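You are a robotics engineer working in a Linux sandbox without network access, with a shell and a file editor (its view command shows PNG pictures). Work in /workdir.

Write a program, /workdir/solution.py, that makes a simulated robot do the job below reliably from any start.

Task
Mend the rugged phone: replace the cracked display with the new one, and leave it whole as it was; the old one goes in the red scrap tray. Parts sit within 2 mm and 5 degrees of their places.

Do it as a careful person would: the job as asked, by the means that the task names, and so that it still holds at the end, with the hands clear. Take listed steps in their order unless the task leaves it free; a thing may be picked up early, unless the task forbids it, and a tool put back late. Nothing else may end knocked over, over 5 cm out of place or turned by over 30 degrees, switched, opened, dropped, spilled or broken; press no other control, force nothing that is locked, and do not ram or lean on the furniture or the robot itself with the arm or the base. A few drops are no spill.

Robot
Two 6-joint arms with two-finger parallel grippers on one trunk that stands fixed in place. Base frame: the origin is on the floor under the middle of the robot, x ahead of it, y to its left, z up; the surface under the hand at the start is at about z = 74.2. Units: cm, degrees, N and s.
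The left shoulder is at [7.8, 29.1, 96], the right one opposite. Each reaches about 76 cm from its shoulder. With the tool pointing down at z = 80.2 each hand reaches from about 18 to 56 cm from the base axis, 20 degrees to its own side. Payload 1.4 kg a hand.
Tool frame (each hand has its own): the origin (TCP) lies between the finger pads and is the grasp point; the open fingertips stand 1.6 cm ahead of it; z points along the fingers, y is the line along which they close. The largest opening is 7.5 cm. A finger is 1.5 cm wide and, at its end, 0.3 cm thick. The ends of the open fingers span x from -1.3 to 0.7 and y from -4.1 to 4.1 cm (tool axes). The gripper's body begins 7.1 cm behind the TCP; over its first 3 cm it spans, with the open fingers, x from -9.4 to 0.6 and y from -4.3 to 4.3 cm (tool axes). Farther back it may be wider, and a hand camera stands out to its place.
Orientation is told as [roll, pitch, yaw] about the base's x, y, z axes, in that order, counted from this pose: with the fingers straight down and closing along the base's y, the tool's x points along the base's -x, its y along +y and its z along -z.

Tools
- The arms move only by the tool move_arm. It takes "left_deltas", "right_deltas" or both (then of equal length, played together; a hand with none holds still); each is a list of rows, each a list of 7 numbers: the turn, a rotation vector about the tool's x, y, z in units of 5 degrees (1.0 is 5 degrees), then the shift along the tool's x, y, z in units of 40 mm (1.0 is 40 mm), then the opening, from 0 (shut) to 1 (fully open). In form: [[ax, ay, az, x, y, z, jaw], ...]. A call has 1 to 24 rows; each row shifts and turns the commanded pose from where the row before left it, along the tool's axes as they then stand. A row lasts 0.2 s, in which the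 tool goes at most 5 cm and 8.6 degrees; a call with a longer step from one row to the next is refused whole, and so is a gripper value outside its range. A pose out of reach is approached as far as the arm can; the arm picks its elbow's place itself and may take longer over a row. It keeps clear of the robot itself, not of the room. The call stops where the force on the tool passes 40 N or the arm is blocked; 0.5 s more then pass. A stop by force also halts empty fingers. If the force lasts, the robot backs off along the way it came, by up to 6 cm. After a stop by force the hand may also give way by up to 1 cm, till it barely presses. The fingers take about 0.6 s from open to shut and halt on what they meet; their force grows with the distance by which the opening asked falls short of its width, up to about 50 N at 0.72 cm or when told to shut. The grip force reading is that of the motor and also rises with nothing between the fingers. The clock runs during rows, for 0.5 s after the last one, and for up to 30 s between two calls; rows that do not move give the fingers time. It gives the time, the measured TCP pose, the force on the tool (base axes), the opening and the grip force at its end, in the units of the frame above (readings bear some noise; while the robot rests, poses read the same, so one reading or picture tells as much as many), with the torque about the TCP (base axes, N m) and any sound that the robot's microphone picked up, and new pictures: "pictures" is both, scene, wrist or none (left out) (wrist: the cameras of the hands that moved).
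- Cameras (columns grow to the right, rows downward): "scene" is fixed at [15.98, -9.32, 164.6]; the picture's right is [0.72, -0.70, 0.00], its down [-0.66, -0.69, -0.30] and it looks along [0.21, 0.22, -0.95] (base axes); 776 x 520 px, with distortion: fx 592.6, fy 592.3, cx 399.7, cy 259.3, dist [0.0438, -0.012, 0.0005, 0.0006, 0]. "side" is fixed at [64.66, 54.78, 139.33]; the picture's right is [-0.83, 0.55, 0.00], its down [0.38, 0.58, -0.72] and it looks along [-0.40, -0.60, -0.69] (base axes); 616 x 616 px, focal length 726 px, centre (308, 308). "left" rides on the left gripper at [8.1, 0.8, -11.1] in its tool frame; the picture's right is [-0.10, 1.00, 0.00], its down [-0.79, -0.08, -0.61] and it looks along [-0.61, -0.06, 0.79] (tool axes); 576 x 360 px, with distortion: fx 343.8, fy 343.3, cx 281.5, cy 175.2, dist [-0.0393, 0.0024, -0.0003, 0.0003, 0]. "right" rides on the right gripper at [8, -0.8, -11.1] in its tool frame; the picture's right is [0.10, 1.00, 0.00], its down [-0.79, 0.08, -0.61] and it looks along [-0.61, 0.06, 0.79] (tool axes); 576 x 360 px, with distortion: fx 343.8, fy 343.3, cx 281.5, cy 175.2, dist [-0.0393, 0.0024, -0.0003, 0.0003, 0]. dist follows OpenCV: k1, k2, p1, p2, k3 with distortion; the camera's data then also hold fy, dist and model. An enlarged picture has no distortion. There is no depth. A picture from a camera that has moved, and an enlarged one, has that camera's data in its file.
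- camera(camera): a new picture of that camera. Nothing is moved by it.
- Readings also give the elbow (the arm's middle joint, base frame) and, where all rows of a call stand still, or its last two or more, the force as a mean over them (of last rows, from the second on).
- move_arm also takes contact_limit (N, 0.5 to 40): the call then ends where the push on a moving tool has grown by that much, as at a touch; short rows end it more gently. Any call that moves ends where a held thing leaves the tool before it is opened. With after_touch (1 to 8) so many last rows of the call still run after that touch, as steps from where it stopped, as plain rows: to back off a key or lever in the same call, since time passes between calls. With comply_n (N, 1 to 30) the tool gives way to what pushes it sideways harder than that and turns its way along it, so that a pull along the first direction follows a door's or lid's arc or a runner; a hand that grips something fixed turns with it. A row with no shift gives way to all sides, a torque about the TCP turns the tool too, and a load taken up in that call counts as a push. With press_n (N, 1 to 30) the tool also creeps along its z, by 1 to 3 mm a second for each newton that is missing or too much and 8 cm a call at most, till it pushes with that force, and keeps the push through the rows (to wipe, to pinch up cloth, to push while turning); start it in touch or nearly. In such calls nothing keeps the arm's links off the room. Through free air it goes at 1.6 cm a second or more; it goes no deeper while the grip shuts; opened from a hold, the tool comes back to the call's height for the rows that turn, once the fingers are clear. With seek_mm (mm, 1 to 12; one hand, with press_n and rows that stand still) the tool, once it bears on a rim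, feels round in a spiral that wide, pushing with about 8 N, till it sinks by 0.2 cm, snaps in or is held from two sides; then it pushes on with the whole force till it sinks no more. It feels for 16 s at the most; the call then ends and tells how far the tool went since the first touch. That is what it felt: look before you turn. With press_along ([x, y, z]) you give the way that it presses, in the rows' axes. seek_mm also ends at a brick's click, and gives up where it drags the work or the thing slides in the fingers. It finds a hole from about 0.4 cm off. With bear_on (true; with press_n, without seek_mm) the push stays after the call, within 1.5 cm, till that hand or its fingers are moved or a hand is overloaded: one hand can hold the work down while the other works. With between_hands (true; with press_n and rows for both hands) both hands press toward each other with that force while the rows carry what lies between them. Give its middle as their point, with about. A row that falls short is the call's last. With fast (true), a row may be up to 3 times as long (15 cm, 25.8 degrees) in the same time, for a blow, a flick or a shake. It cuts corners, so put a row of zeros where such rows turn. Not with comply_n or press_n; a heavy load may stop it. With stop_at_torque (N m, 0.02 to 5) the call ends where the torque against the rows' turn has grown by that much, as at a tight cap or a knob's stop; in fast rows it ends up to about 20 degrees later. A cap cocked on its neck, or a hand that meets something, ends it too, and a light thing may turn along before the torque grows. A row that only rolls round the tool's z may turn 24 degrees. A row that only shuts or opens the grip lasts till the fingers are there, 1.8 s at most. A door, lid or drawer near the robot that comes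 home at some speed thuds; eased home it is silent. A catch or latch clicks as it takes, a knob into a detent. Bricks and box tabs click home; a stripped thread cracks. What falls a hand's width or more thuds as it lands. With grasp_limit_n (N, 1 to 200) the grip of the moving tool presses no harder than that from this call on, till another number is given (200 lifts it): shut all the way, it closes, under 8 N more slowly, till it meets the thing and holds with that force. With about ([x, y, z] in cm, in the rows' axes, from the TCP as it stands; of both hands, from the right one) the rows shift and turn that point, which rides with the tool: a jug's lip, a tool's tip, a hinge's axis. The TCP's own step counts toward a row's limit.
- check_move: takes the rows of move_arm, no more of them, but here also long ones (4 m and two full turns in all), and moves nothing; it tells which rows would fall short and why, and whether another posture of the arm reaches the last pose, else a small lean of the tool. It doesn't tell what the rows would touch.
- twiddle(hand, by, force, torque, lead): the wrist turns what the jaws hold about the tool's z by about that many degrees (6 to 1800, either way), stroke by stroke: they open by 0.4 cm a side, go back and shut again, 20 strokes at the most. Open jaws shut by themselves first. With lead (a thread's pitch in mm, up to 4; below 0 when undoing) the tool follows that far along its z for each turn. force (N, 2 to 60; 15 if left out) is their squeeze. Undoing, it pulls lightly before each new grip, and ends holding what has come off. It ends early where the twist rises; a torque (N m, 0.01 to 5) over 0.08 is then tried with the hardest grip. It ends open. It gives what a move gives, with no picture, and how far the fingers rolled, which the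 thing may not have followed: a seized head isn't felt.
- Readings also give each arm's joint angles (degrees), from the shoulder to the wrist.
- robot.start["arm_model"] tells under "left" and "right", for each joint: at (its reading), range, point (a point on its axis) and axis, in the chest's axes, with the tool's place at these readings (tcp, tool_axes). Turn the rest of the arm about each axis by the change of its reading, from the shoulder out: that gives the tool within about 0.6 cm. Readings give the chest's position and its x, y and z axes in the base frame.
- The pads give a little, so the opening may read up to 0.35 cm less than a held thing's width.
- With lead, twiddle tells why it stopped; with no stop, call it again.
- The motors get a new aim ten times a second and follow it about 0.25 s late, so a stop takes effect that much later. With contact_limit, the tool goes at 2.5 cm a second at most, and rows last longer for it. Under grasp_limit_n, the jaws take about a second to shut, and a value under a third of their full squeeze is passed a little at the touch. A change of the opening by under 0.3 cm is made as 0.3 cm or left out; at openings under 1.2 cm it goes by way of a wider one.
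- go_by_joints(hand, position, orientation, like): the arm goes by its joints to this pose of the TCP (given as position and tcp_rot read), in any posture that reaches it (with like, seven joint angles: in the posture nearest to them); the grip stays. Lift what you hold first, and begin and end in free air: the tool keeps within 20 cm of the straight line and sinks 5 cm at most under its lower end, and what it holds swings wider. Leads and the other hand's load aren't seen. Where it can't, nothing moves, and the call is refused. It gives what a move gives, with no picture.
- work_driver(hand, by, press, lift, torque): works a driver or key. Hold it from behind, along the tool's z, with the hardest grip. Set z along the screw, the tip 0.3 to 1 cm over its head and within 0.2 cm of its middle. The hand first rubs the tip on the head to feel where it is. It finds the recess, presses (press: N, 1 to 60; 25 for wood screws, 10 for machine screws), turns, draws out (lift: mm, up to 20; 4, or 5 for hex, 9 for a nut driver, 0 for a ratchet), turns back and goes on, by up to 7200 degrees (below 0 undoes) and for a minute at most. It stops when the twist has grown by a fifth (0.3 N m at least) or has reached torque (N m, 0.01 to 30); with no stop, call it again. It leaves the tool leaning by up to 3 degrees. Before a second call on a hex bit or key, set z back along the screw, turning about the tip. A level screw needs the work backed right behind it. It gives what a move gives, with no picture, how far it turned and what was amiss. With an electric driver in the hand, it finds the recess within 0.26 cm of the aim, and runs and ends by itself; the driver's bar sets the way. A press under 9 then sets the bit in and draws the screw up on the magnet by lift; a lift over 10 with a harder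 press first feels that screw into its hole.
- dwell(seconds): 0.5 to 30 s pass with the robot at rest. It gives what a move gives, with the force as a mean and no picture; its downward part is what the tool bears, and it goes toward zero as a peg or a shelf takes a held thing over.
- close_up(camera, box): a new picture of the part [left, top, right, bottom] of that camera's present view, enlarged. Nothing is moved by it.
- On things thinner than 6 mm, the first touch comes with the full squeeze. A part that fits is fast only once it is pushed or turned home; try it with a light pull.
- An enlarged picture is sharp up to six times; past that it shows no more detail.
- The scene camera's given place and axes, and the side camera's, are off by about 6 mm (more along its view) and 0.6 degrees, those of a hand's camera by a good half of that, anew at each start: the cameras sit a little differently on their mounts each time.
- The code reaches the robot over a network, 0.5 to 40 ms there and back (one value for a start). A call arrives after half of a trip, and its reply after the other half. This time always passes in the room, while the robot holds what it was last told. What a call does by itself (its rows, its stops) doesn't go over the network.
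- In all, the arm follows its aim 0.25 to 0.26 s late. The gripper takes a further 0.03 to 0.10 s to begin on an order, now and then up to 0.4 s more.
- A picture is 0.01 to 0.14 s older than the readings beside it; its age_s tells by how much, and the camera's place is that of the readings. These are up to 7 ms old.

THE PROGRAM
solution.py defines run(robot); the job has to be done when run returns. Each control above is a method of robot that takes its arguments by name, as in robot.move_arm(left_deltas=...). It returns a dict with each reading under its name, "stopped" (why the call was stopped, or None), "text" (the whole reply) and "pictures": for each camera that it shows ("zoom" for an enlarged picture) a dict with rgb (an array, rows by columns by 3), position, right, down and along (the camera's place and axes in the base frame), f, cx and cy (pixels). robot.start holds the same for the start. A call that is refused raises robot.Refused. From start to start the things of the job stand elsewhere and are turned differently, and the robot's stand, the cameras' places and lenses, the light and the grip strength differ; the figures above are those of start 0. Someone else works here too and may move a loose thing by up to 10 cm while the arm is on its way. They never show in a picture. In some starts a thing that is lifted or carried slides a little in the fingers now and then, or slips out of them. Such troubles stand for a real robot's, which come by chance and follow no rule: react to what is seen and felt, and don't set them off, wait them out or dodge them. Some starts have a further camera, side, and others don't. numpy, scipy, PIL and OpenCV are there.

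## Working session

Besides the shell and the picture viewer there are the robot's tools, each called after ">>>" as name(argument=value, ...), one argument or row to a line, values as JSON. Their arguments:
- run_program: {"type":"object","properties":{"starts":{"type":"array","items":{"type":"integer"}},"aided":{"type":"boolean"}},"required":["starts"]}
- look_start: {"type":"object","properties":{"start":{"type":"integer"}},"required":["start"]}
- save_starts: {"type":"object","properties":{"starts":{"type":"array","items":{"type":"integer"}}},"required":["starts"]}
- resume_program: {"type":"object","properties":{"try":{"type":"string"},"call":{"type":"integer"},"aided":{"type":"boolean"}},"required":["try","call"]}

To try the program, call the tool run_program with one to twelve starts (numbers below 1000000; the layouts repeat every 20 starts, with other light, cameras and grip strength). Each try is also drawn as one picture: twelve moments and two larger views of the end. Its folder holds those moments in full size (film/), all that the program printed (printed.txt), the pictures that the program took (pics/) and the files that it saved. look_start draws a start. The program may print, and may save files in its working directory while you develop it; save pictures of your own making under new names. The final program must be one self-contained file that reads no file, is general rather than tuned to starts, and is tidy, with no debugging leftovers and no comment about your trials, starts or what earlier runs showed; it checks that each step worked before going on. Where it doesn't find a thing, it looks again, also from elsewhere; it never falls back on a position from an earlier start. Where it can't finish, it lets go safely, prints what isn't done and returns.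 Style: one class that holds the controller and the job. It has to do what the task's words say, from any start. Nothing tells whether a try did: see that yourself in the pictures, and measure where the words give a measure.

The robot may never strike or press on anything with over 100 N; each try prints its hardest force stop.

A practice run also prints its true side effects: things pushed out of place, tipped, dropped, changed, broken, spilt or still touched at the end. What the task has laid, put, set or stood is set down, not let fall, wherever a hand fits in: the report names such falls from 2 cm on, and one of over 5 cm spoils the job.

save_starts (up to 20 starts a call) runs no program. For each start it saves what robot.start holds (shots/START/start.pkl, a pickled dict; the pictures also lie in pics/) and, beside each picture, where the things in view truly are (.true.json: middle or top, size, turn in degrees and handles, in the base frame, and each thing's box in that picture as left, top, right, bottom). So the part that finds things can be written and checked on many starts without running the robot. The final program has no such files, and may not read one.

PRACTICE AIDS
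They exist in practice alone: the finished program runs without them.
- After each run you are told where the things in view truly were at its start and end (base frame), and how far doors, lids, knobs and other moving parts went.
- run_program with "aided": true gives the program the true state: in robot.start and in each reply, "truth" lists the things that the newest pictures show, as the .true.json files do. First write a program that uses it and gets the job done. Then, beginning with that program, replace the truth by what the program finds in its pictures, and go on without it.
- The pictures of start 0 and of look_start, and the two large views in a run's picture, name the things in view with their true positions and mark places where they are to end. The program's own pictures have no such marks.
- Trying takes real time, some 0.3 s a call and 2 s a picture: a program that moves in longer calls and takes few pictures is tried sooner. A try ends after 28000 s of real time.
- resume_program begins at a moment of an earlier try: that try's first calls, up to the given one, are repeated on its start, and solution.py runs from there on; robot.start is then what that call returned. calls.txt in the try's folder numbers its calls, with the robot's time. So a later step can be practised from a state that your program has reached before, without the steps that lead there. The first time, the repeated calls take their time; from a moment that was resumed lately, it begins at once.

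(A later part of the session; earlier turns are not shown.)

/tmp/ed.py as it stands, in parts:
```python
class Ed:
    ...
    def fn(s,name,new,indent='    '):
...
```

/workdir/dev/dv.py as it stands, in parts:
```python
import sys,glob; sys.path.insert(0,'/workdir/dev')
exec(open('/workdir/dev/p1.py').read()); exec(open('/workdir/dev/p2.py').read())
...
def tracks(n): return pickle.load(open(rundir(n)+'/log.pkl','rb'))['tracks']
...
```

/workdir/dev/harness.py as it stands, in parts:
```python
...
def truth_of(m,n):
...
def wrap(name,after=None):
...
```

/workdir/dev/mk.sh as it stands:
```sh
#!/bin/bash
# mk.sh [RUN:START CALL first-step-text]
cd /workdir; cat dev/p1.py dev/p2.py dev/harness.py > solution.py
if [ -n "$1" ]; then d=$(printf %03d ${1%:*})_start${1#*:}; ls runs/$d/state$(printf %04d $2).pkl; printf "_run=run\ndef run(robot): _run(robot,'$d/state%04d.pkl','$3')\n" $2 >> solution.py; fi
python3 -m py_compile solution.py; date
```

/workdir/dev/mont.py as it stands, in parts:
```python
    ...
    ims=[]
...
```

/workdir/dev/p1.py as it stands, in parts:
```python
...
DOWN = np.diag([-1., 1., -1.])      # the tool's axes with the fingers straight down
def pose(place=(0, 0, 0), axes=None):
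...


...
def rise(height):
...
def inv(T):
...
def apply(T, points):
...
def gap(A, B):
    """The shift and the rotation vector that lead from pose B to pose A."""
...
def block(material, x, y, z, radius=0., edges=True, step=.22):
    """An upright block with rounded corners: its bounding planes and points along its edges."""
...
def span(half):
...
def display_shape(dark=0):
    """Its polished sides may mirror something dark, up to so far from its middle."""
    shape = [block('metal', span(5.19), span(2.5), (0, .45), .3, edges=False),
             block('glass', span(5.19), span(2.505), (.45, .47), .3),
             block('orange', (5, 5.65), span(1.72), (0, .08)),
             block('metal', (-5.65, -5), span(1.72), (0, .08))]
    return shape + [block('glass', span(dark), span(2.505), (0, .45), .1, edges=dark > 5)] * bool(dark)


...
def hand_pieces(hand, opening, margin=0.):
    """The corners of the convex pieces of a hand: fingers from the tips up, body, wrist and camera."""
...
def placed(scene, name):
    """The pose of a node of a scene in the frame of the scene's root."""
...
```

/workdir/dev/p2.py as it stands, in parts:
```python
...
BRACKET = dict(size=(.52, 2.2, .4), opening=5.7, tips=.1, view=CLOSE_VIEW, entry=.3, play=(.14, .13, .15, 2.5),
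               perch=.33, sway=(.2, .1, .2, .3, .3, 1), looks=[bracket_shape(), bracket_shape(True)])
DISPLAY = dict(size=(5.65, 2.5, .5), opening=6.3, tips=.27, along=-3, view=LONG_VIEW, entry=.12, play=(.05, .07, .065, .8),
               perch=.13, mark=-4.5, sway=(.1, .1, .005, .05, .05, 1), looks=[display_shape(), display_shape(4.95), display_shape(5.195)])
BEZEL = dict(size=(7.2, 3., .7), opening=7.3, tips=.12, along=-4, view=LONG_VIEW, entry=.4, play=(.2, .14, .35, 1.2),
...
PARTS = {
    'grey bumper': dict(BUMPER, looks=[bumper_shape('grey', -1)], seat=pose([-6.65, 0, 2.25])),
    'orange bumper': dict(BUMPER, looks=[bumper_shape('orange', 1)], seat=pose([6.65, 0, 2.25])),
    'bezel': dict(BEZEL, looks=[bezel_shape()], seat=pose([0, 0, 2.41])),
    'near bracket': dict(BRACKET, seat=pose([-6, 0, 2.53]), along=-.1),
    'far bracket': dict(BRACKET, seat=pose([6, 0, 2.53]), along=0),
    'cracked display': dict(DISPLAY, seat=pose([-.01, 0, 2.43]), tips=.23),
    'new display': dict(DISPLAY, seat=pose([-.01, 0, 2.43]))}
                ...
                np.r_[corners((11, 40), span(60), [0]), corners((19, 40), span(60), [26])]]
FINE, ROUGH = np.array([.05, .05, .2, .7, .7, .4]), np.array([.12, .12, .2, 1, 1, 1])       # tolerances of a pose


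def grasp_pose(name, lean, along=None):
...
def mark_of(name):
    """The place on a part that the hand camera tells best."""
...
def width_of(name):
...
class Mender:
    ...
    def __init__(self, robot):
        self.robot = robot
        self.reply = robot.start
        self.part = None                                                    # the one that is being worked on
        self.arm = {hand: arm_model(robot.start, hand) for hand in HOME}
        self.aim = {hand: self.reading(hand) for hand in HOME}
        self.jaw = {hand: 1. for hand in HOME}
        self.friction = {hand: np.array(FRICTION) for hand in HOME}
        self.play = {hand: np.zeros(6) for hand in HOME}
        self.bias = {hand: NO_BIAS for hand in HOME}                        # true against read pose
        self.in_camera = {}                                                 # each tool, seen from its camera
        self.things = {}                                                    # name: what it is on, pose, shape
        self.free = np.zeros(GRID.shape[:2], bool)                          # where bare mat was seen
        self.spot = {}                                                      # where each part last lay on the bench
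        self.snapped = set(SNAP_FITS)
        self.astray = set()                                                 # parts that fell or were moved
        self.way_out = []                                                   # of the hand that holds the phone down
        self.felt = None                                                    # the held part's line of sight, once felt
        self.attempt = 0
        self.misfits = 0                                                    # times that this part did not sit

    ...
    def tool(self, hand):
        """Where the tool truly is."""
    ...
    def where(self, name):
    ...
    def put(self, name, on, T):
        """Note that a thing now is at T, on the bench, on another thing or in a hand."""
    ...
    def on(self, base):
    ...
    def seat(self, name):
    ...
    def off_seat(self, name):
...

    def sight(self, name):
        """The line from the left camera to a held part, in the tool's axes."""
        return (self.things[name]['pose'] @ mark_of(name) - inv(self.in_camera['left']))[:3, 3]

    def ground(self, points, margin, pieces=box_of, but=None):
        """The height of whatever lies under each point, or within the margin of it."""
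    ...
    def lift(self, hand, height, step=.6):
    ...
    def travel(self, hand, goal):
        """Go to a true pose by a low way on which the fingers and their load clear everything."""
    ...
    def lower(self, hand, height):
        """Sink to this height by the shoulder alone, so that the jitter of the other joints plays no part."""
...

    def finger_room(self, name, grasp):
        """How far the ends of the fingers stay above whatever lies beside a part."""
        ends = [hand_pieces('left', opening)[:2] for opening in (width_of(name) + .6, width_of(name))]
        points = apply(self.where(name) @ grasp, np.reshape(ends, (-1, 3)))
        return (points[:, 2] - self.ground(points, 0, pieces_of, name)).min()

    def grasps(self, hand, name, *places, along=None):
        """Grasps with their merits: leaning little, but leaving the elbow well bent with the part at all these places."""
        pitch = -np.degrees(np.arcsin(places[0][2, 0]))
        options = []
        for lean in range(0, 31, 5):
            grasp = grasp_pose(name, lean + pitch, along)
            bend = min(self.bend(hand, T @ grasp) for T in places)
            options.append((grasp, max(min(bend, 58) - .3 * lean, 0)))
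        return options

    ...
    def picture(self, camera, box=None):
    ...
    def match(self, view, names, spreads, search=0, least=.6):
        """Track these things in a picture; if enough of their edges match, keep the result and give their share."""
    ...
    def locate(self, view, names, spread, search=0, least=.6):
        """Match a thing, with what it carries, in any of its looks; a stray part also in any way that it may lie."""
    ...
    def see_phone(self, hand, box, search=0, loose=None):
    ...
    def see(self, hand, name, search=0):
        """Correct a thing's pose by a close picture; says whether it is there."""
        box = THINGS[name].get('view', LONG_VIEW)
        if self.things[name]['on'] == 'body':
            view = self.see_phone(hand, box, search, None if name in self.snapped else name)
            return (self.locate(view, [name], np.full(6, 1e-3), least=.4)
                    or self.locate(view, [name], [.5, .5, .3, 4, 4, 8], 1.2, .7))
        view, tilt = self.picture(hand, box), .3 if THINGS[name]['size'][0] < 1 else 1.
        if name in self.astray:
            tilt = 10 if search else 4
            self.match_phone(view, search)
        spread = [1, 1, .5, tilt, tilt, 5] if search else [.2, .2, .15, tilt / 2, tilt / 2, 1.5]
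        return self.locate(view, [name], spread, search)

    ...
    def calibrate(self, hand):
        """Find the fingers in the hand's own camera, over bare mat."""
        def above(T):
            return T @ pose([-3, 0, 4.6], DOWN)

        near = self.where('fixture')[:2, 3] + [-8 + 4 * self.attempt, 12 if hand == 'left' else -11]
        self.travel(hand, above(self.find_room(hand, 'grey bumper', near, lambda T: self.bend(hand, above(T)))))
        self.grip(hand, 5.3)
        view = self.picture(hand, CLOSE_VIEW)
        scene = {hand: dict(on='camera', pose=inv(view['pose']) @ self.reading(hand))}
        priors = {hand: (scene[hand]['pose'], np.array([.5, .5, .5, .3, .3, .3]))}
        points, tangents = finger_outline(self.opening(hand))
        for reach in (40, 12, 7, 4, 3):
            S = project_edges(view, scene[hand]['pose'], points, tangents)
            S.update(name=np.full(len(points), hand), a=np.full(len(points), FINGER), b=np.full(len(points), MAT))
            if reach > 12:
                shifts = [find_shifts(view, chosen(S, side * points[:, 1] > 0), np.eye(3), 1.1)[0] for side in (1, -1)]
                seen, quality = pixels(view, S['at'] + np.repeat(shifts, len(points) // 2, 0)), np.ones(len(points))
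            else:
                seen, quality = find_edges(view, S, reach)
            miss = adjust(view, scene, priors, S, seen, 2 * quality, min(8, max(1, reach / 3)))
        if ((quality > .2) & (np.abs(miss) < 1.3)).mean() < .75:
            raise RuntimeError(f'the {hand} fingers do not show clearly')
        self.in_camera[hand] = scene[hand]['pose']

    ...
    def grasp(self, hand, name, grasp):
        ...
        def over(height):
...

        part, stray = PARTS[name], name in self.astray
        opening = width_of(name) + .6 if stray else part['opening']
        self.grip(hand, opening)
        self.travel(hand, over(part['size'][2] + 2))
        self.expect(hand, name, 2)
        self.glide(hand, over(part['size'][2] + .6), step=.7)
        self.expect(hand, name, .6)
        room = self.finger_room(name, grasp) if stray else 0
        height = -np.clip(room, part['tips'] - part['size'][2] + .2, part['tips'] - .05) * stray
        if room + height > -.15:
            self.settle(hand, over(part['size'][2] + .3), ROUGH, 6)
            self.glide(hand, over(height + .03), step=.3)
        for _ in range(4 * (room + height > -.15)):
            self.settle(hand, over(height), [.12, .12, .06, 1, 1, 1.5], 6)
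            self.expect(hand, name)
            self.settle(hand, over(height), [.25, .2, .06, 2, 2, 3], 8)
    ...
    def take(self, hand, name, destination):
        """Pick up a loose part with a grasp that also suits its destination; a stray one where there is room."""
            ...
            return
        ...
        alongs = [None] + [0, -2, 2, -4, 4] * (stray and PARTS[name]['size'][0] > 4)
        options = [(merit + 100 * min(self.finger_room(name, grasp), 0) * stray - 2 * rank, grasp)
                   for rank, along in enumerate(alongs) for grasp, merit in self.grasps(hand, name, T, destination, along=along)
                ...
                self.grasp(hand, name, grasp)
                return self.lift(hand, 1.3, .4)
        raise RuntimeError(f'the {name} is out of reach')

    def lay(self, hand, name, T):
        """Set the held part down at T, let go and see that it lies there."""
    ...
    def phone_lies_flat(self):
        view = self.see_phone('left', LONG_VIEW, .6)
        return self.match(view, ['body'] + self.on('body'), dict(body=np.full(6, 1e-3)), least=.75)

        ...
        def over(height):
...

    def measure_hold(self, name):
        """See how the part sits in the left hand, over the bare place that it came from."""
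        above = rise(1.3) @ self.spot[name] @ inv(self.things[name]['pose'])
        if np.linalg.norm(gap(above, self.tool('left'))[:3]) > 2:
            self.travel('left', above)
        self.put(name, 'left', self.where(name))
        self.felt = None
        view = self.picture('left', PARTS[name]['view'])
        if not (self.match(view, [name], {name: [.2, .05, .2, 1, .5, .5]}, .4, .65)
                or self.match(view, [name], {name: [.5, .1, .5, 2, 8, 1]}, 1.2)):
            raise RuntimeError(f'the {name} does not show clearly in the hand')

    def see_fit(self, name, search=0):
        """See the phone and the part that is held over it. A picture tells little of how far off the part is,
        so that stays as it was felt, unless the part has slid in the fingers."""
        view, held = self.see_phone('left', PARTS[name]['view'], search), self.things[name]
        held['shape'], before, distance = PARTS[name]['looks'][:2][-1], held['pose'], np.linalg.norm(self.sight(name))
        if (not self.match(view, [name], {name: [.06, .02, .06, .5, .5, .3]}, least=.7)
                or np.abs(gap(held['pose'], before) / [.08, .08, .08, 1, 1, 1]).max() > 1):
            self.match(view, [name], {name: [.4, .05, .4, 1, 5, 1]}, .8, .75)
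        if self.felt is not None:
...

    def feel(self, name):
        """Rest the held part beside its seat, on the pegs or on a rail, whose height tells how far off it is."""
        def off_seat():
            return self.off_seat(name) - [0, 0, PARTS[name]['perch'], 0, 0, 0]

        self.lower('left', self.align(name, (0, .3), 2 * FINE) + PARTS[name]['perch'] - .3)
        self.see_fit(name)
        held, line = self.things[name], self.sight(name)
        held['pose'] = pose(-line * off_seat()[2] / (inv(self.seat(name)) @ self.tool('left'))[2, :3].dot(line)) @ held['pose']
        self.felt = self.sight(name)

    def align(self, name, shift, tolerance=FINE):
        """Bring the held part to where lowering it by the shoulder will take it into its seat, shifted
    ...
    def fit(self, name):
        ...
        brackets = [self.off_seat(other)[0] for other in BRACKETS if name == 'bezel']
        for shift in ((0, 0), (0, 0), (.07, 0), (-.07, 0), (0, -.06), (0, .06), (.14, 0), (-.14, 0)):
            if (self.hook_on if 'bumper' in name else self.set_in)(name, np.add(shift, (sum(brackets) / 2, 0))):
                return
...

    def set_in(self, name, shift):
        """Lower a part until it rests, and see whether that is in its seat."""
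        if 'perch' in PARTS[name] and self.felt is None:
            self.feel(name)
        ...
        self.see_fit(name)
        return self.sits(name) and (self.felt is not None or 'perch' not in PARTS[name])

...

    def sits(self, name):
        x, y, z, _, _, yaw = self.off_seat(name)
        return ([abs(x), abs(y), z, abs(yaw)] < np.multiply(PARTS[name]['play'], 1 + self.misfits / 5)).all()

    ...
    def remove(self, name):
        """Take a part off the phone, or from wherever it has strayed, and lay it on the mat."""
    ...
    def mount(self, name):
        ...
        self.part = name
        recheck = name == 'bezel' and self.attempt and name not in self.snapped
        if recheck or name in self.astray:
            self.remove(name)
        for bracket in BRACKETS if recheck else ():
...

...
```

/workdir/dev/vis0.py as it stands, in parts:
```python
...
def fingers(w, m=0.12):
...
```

```bash
cd /workdir; cat > /tmp/h.py <<'E'
import sys; sys.path.insert(0,'/workdir/dev')
from dv import *
run,name,a,b=sys.argv[1],sys.argv[2].replace('_',' '),int(sys.argv[3]),int(sys.argv[4])
for t in tracks(run):
    c=t['pic'][0]
    if a<=c<=b and name in t['spreads']:
        sc=t['after']; s0=t['before']
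        f=lambda sc: gap(inv(placed(sc,'left'))@placed(sc,name)@pose(axes=DOWN),np.eye(4))
        print(c,sc[name]['on'],'r%.2f'%t['r'],'s',t['search'],t['looks'][name],f(s0),'->',f(sc),'w',t['w']['left'])
E
python3 /tmp/h.py 55:84 new_display 266 392; python3 /tmp/h.py 55:84 far_bracket 693 862
```

```text
271 bench r0.92 s 2 [0] [-2.73  0.27  4.33 -0.07  0.18 -0.83] -> [-2.74  0.2   4.49 -0.5  -1.01 -1.  ] w 6.3
273 bench r0.93 s 0.6 [0] [-2.97  0.08  2.94 -0.08  0.08 -0.34] -> [-2.94  0.21  3.01 -0.11  0.27 -0.51] w 6.3
279 bench r0.94 s 0 [0] [-2.87  0.02  1.92  0.44  0.28 -0.35] -> [-2.82 -0.02  1.82  0.44  0.28 -0.33] w 6.3
283 left r1.00 s 0.4 [0] [-2.85  0.    1.8   0.42  0.24 -0.  ] -> [-2.94  0.    1.77  0.31  0.24 -0.16] w 4.93
286 left r1.00 s 0 [1] [-2.94  0.    1.77  0.31  0.24 -0.16] -> [-2.95  0.    1.77  0.3   0.15 -0.16] w 4.93
290 left r1.00 s 0 [1] [-2.95  0.    1.77  0.3   0.15 -0.16] -> [-2.95  0.    1.77  0.29  0.05 -0.15] w 4.93
292 left r0.97 s 0 [1] [-2.95  0.    1.77  0.29  0.05 -0.15] -> [-2.94  0.01  1.76  0.22  0.11 -0.23] w 4.93
296 left r0.98 s 0 [1] [-2.88  0.01  1.65  0.22  0.11 -0.23] -> [-2.91  0.02  1.67  0.15  0.   -0.23] w 4.93
298 left r0.96 s 0 [1] [-2.89  0.02  1.63  0.15  0.   -0.23] -> [-2.89  0.02  1.64  0.1  -0.02 -0.28] w 4.93
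300 left r0.97 s 0 [1] [-2.89  0.02  1.63  0.1  -0.02 -0.28] -> [-2.91  0.02  1.65  0.03 -0.11 -0.32] w 4.93
302 left r0.96 s 0 [1] [-2.89  0.02  1.62  0.03 -0.11 -0.32] -> [-2.89  0.02  1.63 -0.03 -0.14 -0.33] w 4.93
305 left r0.98 s 0 [1] [-2.89  0.02  1.62 -0.03 -0.14 -0.33] -> [-2.92  0.03  1.66 -0.1  -0.29 -0.36] w 4.93
307 left r0.98 s 0 [1] [-2.89  0.03  1.61 -0.1  -0.29 -0.36] -> [-2.92  0.03  1.64 -0.17 -0.42 -0.38] w 4.93
309 left r1.00 s 0 [1] [-2.9   0.04  1.6  -0.17 -0.42 -0.38] -> [-2.91  0.03  1.61 -0.22 -0.55 -0.43] w 4.93
315 left r0.96 s 0 [1] [-2.9   0.03  1.59 -0.22 -0.55 -0.43] -> [-2.92  0.04  1.61 -0.28 -0.69 -0.45] w 4.93
317 left r1.00 s 0 [1] [-2.9   0.04  1.57 -0.28 -0.69 -0.45] -> [-2.91  0.04  1.58 -0.31 -0.84 -0.48] w 4.93
319 left r1.00 s 0 [1] [-2.9   0.04  1.56 -0.31 -0.84 -0.48] -> [-2.93  0.04  1.6  -0.41 -1.02 -0.54] w 4.93
321 left r1.00 s 0 [1] [-2.9   0.04  1.55 -0.41 -1.02 -0.54] -> [-2.91  0.04  1.56 -0.45 -1.19 -0.58] w 4.93
335 left r1.00 s 0 [1] [-2.9   0.04  1.54 -0.45 -1.19 -0.58] -> [-2.92  0.05  1.56 -0.51 -1.39 -0.54] w 4.93
337 left r1.00 s 0 [1] [-2.9   0.05  1.52 -0.51 -1.39 -0.54] -> [-2.9   0.04  1.53 -0.62 -1.46 -0.58] w 4.93
340 left r1.00 s 0 [1] [-2.89  0.04  1.52 -0.62 -1.46 -0.58] -> [-2.92  0.05  1.55 -0.66 -1.61 -0.6 ] w 4.93
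342 left r0.96 s 0 [1] [-2.9   0.05  1.5  -0.66 -1.61 -0.6 ] -> [-2.92  0.06  1.53 -0.71 -1.79 -0.62] w 4.93
355 left r0.98 s 0 [1] [-2.9   0.06  1.49 -0.71 -1.79 -0.62] -> [-2.92  0.06  1.51 -0.77 -1.93 -0.67] w 4.93
357 left r1.00 s 0 [1] [-2.91  0.06  1.47 -0.77 -1.93 -0.67] -> [-2.9   0.06  1.51 -0.84 -2.21 -0.65] w 4.93
361 left r0.98 s 0 [1] [-2.88  0.07  1.47 -0.84 -2.21 -0.65] -> [-2.9   0.06  1.47 -0.83 -2.46 -0.6 ] w 4.93
363 left r1.00 s 0 [1] [-2.88  0.06  1.44 -0.83 -2.46 -0.6 ] -> [-2.89  0.06  1.46 -0.86 -2.53 -0.58] w 4.93
369 left r0.98 s 0.4 [0] [-2.88  0.06  1.44 -0.86 -2.53 -0.58] -> [-2.94  0.04  1.54 -0.79 -2.74 -0.54] w 4.93
372 left r0.98 s 0 [1] [-2.94  0.04  1.54 -0.79 -2.74 -0.54] -> [-2.95  0.04  1.54 -0.77 -2.87 -0.54] w 4.93
374 left r1.00 s 0 [1] [-2.95  0.04  1.54 -0.77 -2.87 -0.54] -> [-2.95  0.04  1.54 -0.76 -2.95 -0.54] w 4.93
376 left r1.00 s 0 [1] [-2.95  0.04  1.54 -0.76 -2.95 -0.54] -> [-2.95  0.04  1.54 -0.77 -3.   -0.53] w 4.93
378 left r1.00 s 0 [1] [-2.95  0.04  1.54 -0.77 -3.   -0.53] -> [-2.94  0.04  1.55 -0.77 -3.14 -0.53] w 4.93
381 left r0.98 s 0 [1] [-2.92  0.04  1.5  -0.77 -3.14 -0.53] -> [-2.93  0.04  1.5  -0.74 -3.32 -0.49] w 4.93
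383 left r1.00 s 0 [1] [-2.92  0.04  1.49 -0.74 -3.32 -0.49] -> [-2.92  0.04  1.49 -0.76 -3.34 -0.49] w 4.93
388 left r1.00 s 0 [1] [-2.92  0.04  1.49 -0.76 -3.34 -0.49] -> [-2.93  0.04  1.49 -0.72 -3.47 -0.5 ] w 4.93
390 left r1.00 s 0 [1] [-2.92  0.04  1.47 -0.72 -3.47 -0.5 ] -> [-2.93  0.04  1.48 -0.75 -3.59 -0.51] w 4.93
698 bench r1.00 s 2 [0] [-0.62 -0.16  3.73  0.22 -0.92  0.49] -> [-0.53 -0.2   3.84  0.2  -0.96  0.45] w 5.6
700 bench r1.00 s 0.6 [0] [-0.34  0.06  2.44 -0.52 -0.69  0.31] -> [-0.34 -0.03  2.45 -0.52 -0.72  0.35] w 5.6
710 bench r1.00 s 0 [0] [-0.37  0.03  1.81 -0.22 -0.61  0.16] -> [-0.41  0.05  1.78 -0.22 -0.62  0.31] w 5.6
722 left r0.98 s 0.4 [0] [-0.28  0.    1.8  -0.21 -0.37  0.  ] -> [-0.3   0.01  1.78 -0.64 -0.52  0.13] w 4.3
725 left r0.67 s 0 [1] [-0.3   0.01  1.78 -0.64 -0.52  0.13] -> [-0.32  0.01  1.79 -0.76 -0.46  0.2 ] w 4.3
725 left r0.68 s 0.8 [1] [-0.3   0.01  1.78 -0.64 -0.52  0.13] -> [-0.41  0.01  1.92 -0.7   2.02  0.24] w 4.3
727 left r0.84 s 0 [1] [-0.3   0.01  1.78 -0.64 -0.52  0.13] -> [-0.33  0.    1.77 -0.62 -0.47  0.13] w 4.3
729 left r0.89 s 0 [1] [-0.33  0.    1.77 -0.62 -0.47  0.13] -> [-0.34  0.01  1.79 -0.63 -0.41  0.13] w 4.3
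731 left r1.00 s 0 [1] [-0.34  0.01  1.79 -0.63 -0.41  0.13] -> [-0.33  0.    1.81 -0.67 -0.4   0.16] w 4.3
741 left r0.89 s 0 [1] [-0.29  0.01  1.75 -0.67 -0.4   0.16] -> [-0.32  0.01  1.76 -0.71 -0.35  0.18] w 4.3
745 left r0.89 s 0 [1] [-0.3   0.01  1.74 -0.71 -0.35  0.18] -> [-0.32  0.01  1.76 -0.68 -0.3   0.16] w 4.3
747 left r0.58 s 0 [1] [-0.31  0.01  1.74 -0.68 -0.3   0.16] -> [-0.32  0.01  1.74 -0.71 -0.31  0.17] w 4.3
747 left r0.78 s 0.8 [1] [-0.31  0.01  1.74 -0.68 -0.3   0.16] -> [-0.31 -0.    1.85 -0.68  8.41  0.19] w 4.3
761 left r0.89 s 0 [1] [-0.26  0.    1.77 -0.68  8.41  0.19] -> [-0.28  0.    1.76 -0.55  8.36  0.12] w 4.3
764 left r0.80 s 0 [1] [-0.27  0.    1.76 -0.55  8.36  0.12] -> [-0.28  0.    1.76 -0.55  8.25  0.12] w 4.3
766 left r0.82 s 0 [1] [-0.28  0.    1.75 -0.55  8.25  0.12] -> [-0.28  0.    1.75 -0.63  8.16  0.16] w 4.3
769 left r0.85 s 0 [1] [-0.28  0.    1.75 -0.63  8.16  0.16] -> [-0.28  0.    1.75 -0.58  8.04  0.13] w 4.3
771 left r0.82 s 0 [1] [-0.28  0.    1.75 -0.58  8.04  0.13] -> [-0.28  0.    1.76 -0.61  7.96  0.14] w 4.3
774 left r0.89 s 0 [1] [-0.27  0.    1.76 -0.61  7.96  0.14] -> [-0.28  0.    1.75 -0.53  7.85  0.1 ] w 4.3
776 left r0.84 s 0 [1] [-0.28  0.    1.75 -0.53  7.85  0.1 ] -> [-0.29  0.    1.75 -0.64  7.75  0.15] w 4.3
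780 left r0.89 s 0 [1] [-0.29  0.    1.75 -0.64  7.75  0.15] -> [-0.28  0.    1.75 -0.59  7.62  0.12] w 4.3
782 left r0.88 s 0 [1] [-0.28  0.    1.75 -0.59  7.62  0.12] -> [-0.28  0.    1.76 -0.62  7.54  0.13] w 4.3
786 left r0.84 s 0 [1] [-0.28  0.    1.75 -0.62  7.54  0.13] -> [-0.28  0.    1.75 -0.6   7.42  0.11] w 4.3
788 left r0.82 s 0 [1] [-0.28  0.    1.75 -0.6   7.42  0.11] -> [-0.28  0.    1.75 -0.6   7.3   0.12] w 4.3
790 left r0.85 s 0 [1] [-0.28  0.    1.75 -0.6   7.3   0.12] -> [-0.28  0.    1.75 -0.71  7.18  0.17] w 4.3
794 left r0.76 s 0 [1] [-0.28  0.    1.75 -0.71  7.18  0.17] -> [-0.29  0.01  1.76 -0.64  7.1   0.13] w 4.3
796 left r0.85 s 0 [1] [-0.28  0.01  1.75 -0.64  7.1   0.13] -> [-0.28  0.01  1.75 -0.63  6.99  0.12] w 4.3
798 left r0.82 s 0 [1] [-0.28  0.01  1.75 -0.63  6.99  0.12] -> [-0.29  0.01  1.76 -0.66  6.91  0.13] w 4.3
800 left r0.94 s 0 [1] [-0.29  0.01  1.75 -0.66  6.91  0.13] -> [-0.28  0.01  1.75 -0.63  6.79  0.1 ] w 4.3
802 left r0.84 s 0 [1] [-0.28  0.01  1.75 -0.63  6.79  0.1 ] -> [-0.29  0.01  1.74 -0.8   6.68  0.17] w 4.3
809 left r0.60 s 0.4 [0] [-0.3   0.01  1.74 -0.8   6.68  0.17] -> [-0.2  -0.    1.76 -0.55  6.57  0.06] w 4.3
809 left r0.98 s 1.2 [0] [-0.3   0.01  1.74 -0.8   6.68  0.17] -> [-0.39  0.    1.89 -0.5  -2.4  -0.01] w 4.3
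813 left r0.56 s 0 [1] [-0.39  0.    1.89 -0.5  -2.4  -0.01] -> [-0.39 -0.    1.91 -0.56 -2.35  0.02] w 4.3
813 left r0.68 s 0.8 [1] [-0.39  0.    1.89 -0.5  -2.4  -0.01] -> [-0.53  0.01  2.1  -0.47  0.58 -0.02] w 4.3
816 left r0.76 s 0 [1] [-0.39  0.    1.89 -0.5  -2.4  -0.01] -> [-0.4  -0.    1.9  -0.54 -2.37  0.  ] w 4.3
819 left r0.75 s 0 [1] [-0.4  -0.    1.9  -0.54 -2.37  0.  ] -> [-0.41 -0.    1.91 -0.56 -2.32  0.02] w 4.3
821 left r0.83 s 0 [1] [-0.41 -0.    1.91 -0.56 -2.32  0.02] -> [-0.42 -0.    1.9  -0.42 -2.41 -0.06] w 4.3
824 left r0.85 s 0 [1] [-0.36  0.    1.82 -0.42 -2.41 -0.06] -> [-0.35 -0.01  1.82 -0.45 -2.4  -0.03] w 4.3
835 left r0.80 s 0 [1] [-0.35 -0.01  1.83 -0.45 -2.4  -0.03] -> [-0.36 -0.    1.84 -0.56 -2.36  0.03] w 4.3
837 left r0.74 s 0 [1] [-0.35 -0.    1.83 -0.56 -2.36  0.03] -> [-0.37 -0.    1.82 -0.53 -2.38  0.01] w 4.3
841 left r0.85 s 0 [1] [-0.37 -0.    1.81 -0.53 -2.38  0.01] -> [-0.37 -0.    1.83 -0.5  -2.42 -0.  ] w 4.3
843 left r0.84 s 0 [1] [-0.36 -0.    1.82 -0.5  -2.42 -0.  ] -> [-0.36 -0.    1.85 -0.58 -2.34  0.03] w 4.3
852 left r0.83 s 0 [1] [-0.35 -0.    1.83 -0.58 -2.34  0.03] -> [-0.36 -0.    1.84 -0.6  -2.35  0.05] w 4.3
854 left r0.75 s 0 [1] [-0.35 -0.    1.83 -0.6  -2.35  0.05] -> [-0.36 -0.01  1.85 -0.66 -2.29  0.08] w 4.3
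856 left r0.78 s 0 [1] [-0.35 -0.    1.83 -0.66 -2.29  0.08] -> [-0.36 -0.01  1.83 -0.67 -2.26  0.08] w 4.3
858 left r0.73 s 0 [1] [-0.36 -0.01  1.82 -0.67 -2.26  0.08] -> [-0.37 -0.    1.82 -0.58 -2.28  0.03] w 4.3
862 body r0.88 s 0.8 [1] [-0.32  0.19  3.97 -0.87 -2.11  0.36] -> [-0.36  0.14  3.8  -0.79 -2.32  0.23] w 5.7
862 body r0.70 s 0 [1] [-0.36  0.14  3.8  -0.79 -2.32  0.23] -> [-0.36  0.14  3.8  -0.79 -2.32  0.23] w 5.7
```

```bash
cd /workdir; rm -f /tmp/a.png; python3 dev/dv.py 55:84 1 3 272 278 283 292 298 302 369 378 383
```

```text
[ WARN:0@0.342] global loadsave.cpp:275 findDecoder imread_('/workdir/runs/055_start84/v0272.png'): can't open/read file: check file path/integrity
Traceback (most recent call last):
  File "/workdir/dev/dv.py", line 35, in <module>
    show(sys.argv[1],[int(c) for c in sys.argv[4:]],int(sys.argv[2]),int(sys.argv[3]))
    ~~~~^^^^^^^^^^^^^^^^^^^^^^^^^^^^^^^^^^^^^^^^^^^^^^^^^^^^^^^^^^^^^^^^^^^^^^^^^^^^^^
  File "/workdir/dev/dv.py", line 33, in show
    mont(ims,cols,W=576*z,H=360*z)
    ~~~~^^^^^^^^^^^^^^^^^^^^^^^^^^
  File "/workdir/dev/mont.py", line 6, in mont
    s=min(W/im.shape[1],H/im.shape[0])
            ^^^^^^^^
AttributeError: 'NoneType' object has no attribute 'shape'
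```

```bash
cd /workdir/dev; cp p1.py p1_055.py; cp p2.py p2_055.py; cat ed.py; cat > e40.py <<'E'
from ed import Ed
e=Ed('p1.py')
e("block('glass', span(5.19), span(2.505), (.45, .47), .3)","block('glass', span(5.19), span(2.49), (.45, .47), .3)")
e("block('metal', span(5.19), span(2.5), (0, .45), .3, edges=False)","block('metal', span(5.19), span(2.485), (0, .45), .3, edges=False)")
e("block('glass', span(dark), span(2.505), (0, .45)","block('glass', span(dark), span(2.49), (0, .45)")
e=Ed('p2.py')
e("opening=6.3, tips=.27,","opening=6.3, tips=.3,")
e("seat=pose([-.01, 0, 2.43]), tips=.23)","seat=pose([-.01, 0, 2.43]), tips=.25)")
e("self.felt = None                                                    # the held part's line of sight, once felt",
  "self.felt = False                                                   # whether the held part's height was felt")
e('''    def sight(self, name):
        """The line from the left camera to a held part, in the tool's axes."""
        return (self.things[name]['pose'] @ mark_of(name) - inv(self.in_camera['left']))[:3, 3]

''','')
e.fn('finger_room','''def finger_room(self, name, T):
        """How far the ends of the fingers at T stay above whatever lies beside a part."""
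        ends = [hand_pieces('left', opening)[:2] for opening in (width_of(name) + .6, width_of(name) + .1)]
        points = apply(T, np.reshape(ends, (-1, 3)))
        return (points[:, 2] - self.ground(points, 0, pieces_of, name)).min()
''')
e("self.finger_room(name, grasp) if stray","self.finger_room(name, over(0)) if stray")
e("min(self.finger_room(name, grasp), 0) * stray","min(self.finger_room(name, T @ grasp), 0) * stray")
e("for lean in range(0, 31, 5):","for lean in range(-20, 31, 5):")
e("max(min(bend, 58) - .3 * lean, 0)))","max(min(bend, 58) - max(.3 * lean, -lean), 0)))")
e('''                return self.lift(hand, 1.3, .4)
''','''                return self.lift(hand, 1.3, .4)
        if self.things[name]['on'] == 'bench':
            self.astray.add(name)
''')
e.fn('measure_hold','''def measure_hold(self, name):
        """See how the part sits in the left hand, over the bare place that it came from."""
        above = rise(1.3) @ self.spot[name] @ inv(self.things[name]['pose'])
        if np.linalg.norm(gap(above, self.tool('left'))[:3]) > 2:
            self.travel('left', above)
        self.put(name, 'left', self.where(name))
        self.felt = False
        view = self.picture('left', PARTS[name]['view'])
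        if not (self.match(view, [name], {name: [.2, .05, .2, .3, .3, .3]}, .4, .65)
                or self.match(view, [name], {name: [.5, .1, .5, 1, 8, 1]}, 1.2)):
            raise RuntimeError(f'the {name} does not show clearly in the hand')
''')
e.fn('see_fit','''def see_fit(self, name, search=0):
        """See the phone, and whether the part that is held over it has slid in the fingers."""
        view = self.see_phone('left', PARTS[name]['view'], search)
        self.things[name]['shape'] = PARTS[name]['looks'][:2][-1]
        kept, pivot = self.match(view, [name], {name: STILL}, least=0), 5 if PARTS[name]['size'][0] > 1 else .5
        if kept < .75 and self.match(view, [name], {name: [.4, .05, .4, .5, pivot, .5]}, .8, max(.75, kept + .2)):
            self.felt = False
''')
e.fn('feel','''def feel(self, name):
        """A picture tells little of how far off the held part is: rest it beside its seat, on the pegs or on a rail."""
        aside, height = PARTS[name]['perch']
        self.lower('left', self.align(name, (0, aside), 2 * FINE) + height - .3)
        self.see_fit(name)
        eye, part = self.tool('left') @ inv(self.in_camera['left']), self.where(name)
        line = (part @ mark_of(name) - eye)[:3, 3]
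        self.things[name]['pose'] = inv(self.tool('left')) @ pose(line * (height - self.off_seat(name)[2]) / line[2]) @ part
        self.felt = True
''')
e("perch=.33,","perch=(.3, .33),")
e("perch=.13,","perch=(.4, .13),")
e("        if 'perch' in PARTS[name] and self.felt is None:","        if 'perch' in PARTS[name] and not self.felt:")
e("        return self.sits(name) and (self.felt is not None or 'perch' not in PARTS[name])",
'''        held_up = max(0, -self.finger_room(name, self.seat(name) @ inv(self.things[name]['pose'])))
        return self.sits(name, held_up) and (self.felt or 'perch' not in PARTS[name])''')
e('"""Lower a part until it rests, and see whether that is in its seat."""','"""Lower a part until it or the fingers rest, and see whether it is in its seat."""')
e("    def sits(self, name):","    def sits(self, name, held_up=0):")
e("[abs(x), abs(y), z, abs(yaw)]","[abs(x), abs(y), z - held_up, abs(yaw)]")
e("            self.felt = None\n            self.grip","            self.grip")
e("dict(body=np.full(6, 1e-3))","dict(body=STILL)")
e("self.locate(view, [name], np.full(6, 1e-3), least=.4)","self.locate(view, [name], STILL, least=.4)")
e("# tolerances of a pose\n","# tolerances of a pose\nSTILL = np.full(6, 1e-3)\n")
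e('''        for shift in ((0, 0), (0, 0), (.07, 0), (-.07, 0), (0, -.06), (0, .06), (.14, 0), (-.14, 0)):
            if (self.hook_on if 'bumper' in name else self.set_in)(name, np.add(shift, (sum(brackets) / 2, 0))):''',
'''        for steps in ((0, 0), (0, 0), (1, 0), (-1, 0), (0, -1), (0, 1), (2, 0), (-2, 0)):
            shift = np.multiply(steps, min(.07, .7 * part['play'][0])) + [sum(brackets) / 2, 0]
            if (self.hook_on if 'bumper' in name else self.set_in)(name, shift):''')
e('''        recheck = name == 'bezel' and self.attempt and name not in self.snapped
        if recheck or name in self.astray:
            self.remove(name)''','''        recheck = name == 'bezel' and self.attempt and name not in self.snapped
        if recheck or name in self.astray or name in self.on('left'):
            self.remove(name)''')
E
PYTHONPATH=. python3 e40.py; grep -n "felt" p2.py
```

```text
class Ed:
    def __init__(s,p): s.p='/workdir/dev/'+p; s.s=open(s.p).read()
    def __call__(s,a,b):
        assert s.s.count(a)==1,(a,s.s.count(a)); s.s=s.s.replace(a,b); open(s.p,'w').write(s.s)
    def fn(s,name,new,indent='    '):
        import re
        m=re.search(rf'^{indent}def {name}\(.*?(?=^{indent}def |^{indent}# ---|^def |^# ---|^class |^[A-Z]|\Z)',s.s,re.S|re.M); assert m,name
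        tail=m.group(0)[len(m.group(0).rstrip('\n')):]
        s.s=s.s[:m.start()]+(new.strip('\n')+tail if new else '')+s.s[m.end():]; open(s.p,'w').write(s.s)
121:        self.felt = False                                                   # whether the held part's height was felt
844:        self.felt = False
856:            self.felt = False
866:        self.felt = True
899:        if 'perch' in PARTS[name] and not self.felt:
904:        return self.sits(name, held_up) and (self.felt or 'perch' not in PARTS[name])
```

```bash
cd /workdir/dev; cat > e41.py <<'E'
from ed import Ed
e=Ed('p2.py')
e("STILL = np.full(6, 1e-3)","STILL = np.full(6, 1e-4)")
e("self.felt = False                                                   #","self.felt = False                                                   #")
e=Ed('harness.py')
e("wrap('sits',lambda m,r,n:f'{n} {r} {m.off_seat(n)} {truth_of(m,n)}')","wrap('sits',lambda m,r,n,*a:f'{n} {r} {m.off_seat(n)} {np.array(a)} {truth_of(m,n)}')")
e("wrap('feel',lambda m,r,n:f'{n} {m.off_seat(n)} {truth_of(m,n)}')","wrap('feel',lambda m,r,n:f'{n} {m.off_seat(n)} hold {m.things[n][\"pose\"][:3,3]} {truth_of(m,n)}')")
E
PYTHONPATH=. python3 e41.py; cd ..; dev/mk.sh
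```

```text
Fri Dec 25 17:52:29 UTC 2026Sorry: IndentationError: unindent does not match any outer indentation level (solution.py, line 1003)
```

>>> run_program(
  starts=[85,86,87,88],
  aided=true,
)

```text
start 85: the program crashed; ended at 0 s after 0 calls; force stops 0; side effects: none; picture: runs/056_start85/film.png
truly, at the start (base frame, cm): rugged phone body middle [38.0, 9.5, 76.3], turned -90.0 degrees; new display middle [41.6, 26.4, 75.5], turned -97.0 degrees; phone bezel middle [38.0, 9.5, 77.0], turned -90.0 degrees; orange bumper middle [44.6, 9.5, 77.1], turned -90.0 degrees; grey bumper middle [31.3, 9.5, 77.1], turned -90.0 degrees; cracked display middle [38.0, 9.5, 76.8], turned -90.0 degrees; scrap top [38.0, -13.0, 74.6], turned -90.0 degrees; screen rest middle [41.6, 26.4, 74.7], turned -100.0 degrees; red scrap tray middle [38.0, -13.0, 75.4], turned -90.0 degrees; leaflet middle [61.2, 7.4, 87.5], turned -85.0 degrees; purple cloth middle [36.8, -38.2, 75.5], its own corners [[40.0, -31.5, 74.2], [33.8, -36.9, 74.1], [31.2, -48.6, 74.1], [47.6, -37.1, 74.1]], 25% lying open
truly, at the end (base frame, cm): rugged phone body middle [38.0, 9.5, 76.3], turned -90.0 degrees; new display middle [41.6, 26.4, 75.5], turned -97.0 degrees; phone bezel middle [38.0, 9.5, 77.0], turned -90.0 degrees; orange bumper middle [44.6, 9.5, 77.1], turned -90.0 degrees; grey bumper middle [31.3, 9.5, 77.1], turned -90.0 degrees; cracked display middle [38.0, 9.5, 76.8], turned -90.0 degrees; scrap top [38.0, -13.0, 74.6], turned -90.0 degrees; screen rest middle [41.6, 26.4, 74.7], turned -100.0 degrees; red scrap tray middle [38.0, -13.0, 75.4], turned -90.0 degrees; leaflet middle [61.2, 7.4, 87.5], turned -85.0 degrees; purple cloth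 middle [36.8, -38.2, 75.5], its own corners [[40.0, -31.5, 74.2], [33.8, -36.9, 74.1], [31.2, -48.6, 74.1], [47.6, -37.1, 74.1]], 25% lying open
Traceback (most recent call last):
  File "solution.py", line 1003
    def grasps(self, hand, name, *places, along=None):
                                                      ^
IndentationError: unindent does not match any outer indentation level

start 86: the program crashed; ended at 0 s after 0 calls; force stops 0; side effects: none; picture: runs/056_start86/film.png
truly, at the start (base frame, cm): rugged phone body middle [38.0, 9.5, 76.3], turned -90.0 degrees; new display middle [26.9, 19.8, 75.5], turned -70.0 degrees; phone bezel middle [38.0, 9.5, 77.0], turned -90.0 degrees; orange bumper middle [44.6, 9.5, 77.1], turned -90.0 degrees; grey bumper middle [31.4, 9.5, 77.1], turned -90.0 degrees; cracked display middle [38.0, 9.5, 76.8], turned -90.0 degrees; scrap top [38.0, -13.0, 74.6], turned -90.0 degrees; screen rest middle [26.9, 19.8, 74.7], turned -73.0 degrees; red scrap tray middle [38.0, -13.0, 75.4], turned -90.0 degrees; leaflet middle [63.8, 4.9, 87.5], turned -89.0 degrees; purple cloth middle [36.8, -38.2, 75.5], its own corners [[40.0, -31.5, 74.2], [33.7, -36.9, 74.1], [31.2, -48.6, 74.1], [47.6, -37.1, 74.1]], 25% lying open
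truly, at the end (base frame, cm): rugged phone body middle [38.0, 9.5, 76.3], turned -90.0 degrees; new display middle [26.9, 19.8, 75.5], turned -70.0 degrees; phone bezel middle [38.0, 9.5, 77.0], turned -90.0 degrees; orange bumper middle [44.6, 9.5, 77.1], turned -90.0 degrees; grey bumper middle [31.4, 9.5, 77.1], turned -90.0 degrees; cracked display middle [38.0, 9.5, 76.8], turned -90.0 degrees; scrap top [38.0, -13.0, 74.6], turned -90.0 degrees; screen rest middle [26.9, 19.8, 74.7], turned -73.0 degrees; red scrap tray middle [38.0, -13.0, 75.4], turned -90.0 degrees; leaflet middle [63.8, 4.9, 87.5], turned -89.0 degrees; purple cloth middle [36.8, -38.2, 75.5], its own corners [[40.0, -31.5, 74.2], [33.7, -36.9, 74.1], [31.2, -48.6, 74.1], [47.6, -37.1, 74.1]], 25% lying open
Traceback (most recent call last):
  File "solution.py", line 1003
    def grasps(self, hand, name, *places, along=None):
                                                      ^
IndentationError: unindent does not match any outer indentation level

start 87: the program crashed; ended at 0 s after 0 calls; force stops 0; side effects: none; picture: runs/056_start87/film.png
truly, at the start (base frame, cm): rugged phone body middle [48.0, 4.5, 76.3], turned -90.0 degrees; new display middle [45.5, 20.0, 75.5], turned -59.0 degrees; phone bezel middle [48.0, 4.5, 77.0], turned -90.0 degrees; orange bumper middle [54.6, 4.5, 77.1], turned -90.0 degrees; grey bumper middle [41.4, 4.5, 77.1], turned -90.0 degrees; cracked display middle [48.0, 4.5, 76.8], turned -90.0 degrees; scrap top [48.0, -18.0, 74.6], turned -90.0 degrees; screen rest middle [45.5, 20.0, 74.7], turned -62.0 degrees; red scrap tray middle [48.0, -18.0, 75.4], turned -90.0 degrees; purple cloth middle [46.8, -43.2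, 75.5], its own corners [[50.0, -36.5, 74.2], [43.7, -41.9, 74.1], [41.2, -53.6, 74.1], [57.6, -42.1, 74.1]], 25% lying open; leaflet middle [72.8, 1.8, 87.5], turned -104.0 degrees
truly, at the end (base frame, cm): rugged phone body middle [48.0, 4.5, 76.3], turned -90.0 degrees; new display middle [45.5, 20.0, 75.5], turned -59.0 degrees; phone bezel middle [48.0, 4.5, 77.0], turned -90.0 degrees; orange bumper middle [54.6, 4.5, 77.1], turned -90.0 degrees; grey bumper middle [41.4, 4.5, 77.1], turned -90.0 degrees; cracked display middle [48.0, 4.5, 76.8], turned -90.0 degrees; scrap top [48.0, -18.0, 74.6], turned -90.0 degrees; screen rest middle [45.5, 20.0, 74.7], turned -62.0 degrees; red scrap tray middle [48.0, -18.0, 75.4], turned -90.0 degrees; purple cloth middle [46.8, -43.2, 75.5], its own corners [[50.0, -36.5, 74.2], [43.7, -41.9, 74.1], [41.2, -53.6, 74.1], [57.6, -42.1, 74.1]], 25% lying open; leaflet middle [72.8, 1.8, 87.5], turned -104.0 degrees
Traceback (most recent call last):
  File "solution.py", line 1003
    def grasps(self, hand, name, *places, along=None):
                                                      ^
IndentationError: unindent does not match any outer indentation level

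start 88: the program crashed; ended at 0 s after 0 calls; force stops 0; side effects: none; picture: runs/056_start88/film.png
truly, at the start (base frame, cm): rugged phone body middle [38.0, 14.5, 76.3], turned -90.0 degrees; new display middle [39.9, 35.6, 75.5], turned -52.0 degrees; phone bezel middle [38.0, 14.5, 77.0], turned -90.0 degrees; orange bumper middle [44.6, 14.5, 77.1], turned -90.0 degrees; grey bumper middle [31.4, 14.5, 77.1], turned -90.0 degrees; cracked display middle [38.0, 14.5, 76.8], turned -90.0 degrees; scrap top [38.0, -8.0, 74.6], turned -90.0 degrees; red scrap tray middle [38.0, -8.0, 75.4], turned -90.0 degrees; screen rest middle [39.9, 35.6, 74.7], turned -55.0 degrees; leaflet middle [63.0, 27.1, 87.5], turned -97.0 degrees; purple cloth middle [36.8, -33.2, 75.5], its own corners [[40.0, -26.5, 74.2], [33.7, -31.9, 74.1], [31.2, -43.6, 74.1], [47.6, -32.1, 74.1]], 25% lying open
truly, at the end (base frame, cm): rugged phone body middle [38.0, 14.5, 76.3], turned -90.0 degrees; new display middle [39.9, 35.6, 75.5], turned -52.0 degrees; phone bezel middle [38.0, 14.5, 77.0], turned -90.0 degrees; orange bumper middle [44.6, 14.5, 77.1], turned -90.0 degrees; grey bumper middle [31.4, 14.5, 77.1], turned -90.0 degrees; cracked display middle [38.0, 14.5, 76.8], turned -90.0 degrees; scrap top [38.0, -8.0, 74.6], turned -90.0 degrees; red scrap tray middle [38.0, -8.0, 75.4], turned -90.0 degrees; screen rest middle [39.9, 35.6, 74.7], turned -55.0 degrees; leaflet middle [63.0, 27.1, 87.5], turned -97.0 degrees; purple cloth middle [36.8, -33.2, 75.5], its own corners [[40.0, -26.5, 74.2], [33.7, -31.9, 74.1], [31.2, -43.6, 74.1], [47.6, -32.1, 74.1]], 25% lying open
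Traceback (most recent call last):
  File "solution.py", line 1003
    def grasps(self, hand, name, *places, along=None):
                                                      ^
IndentationError: unindent does not match any outer indentation level
```

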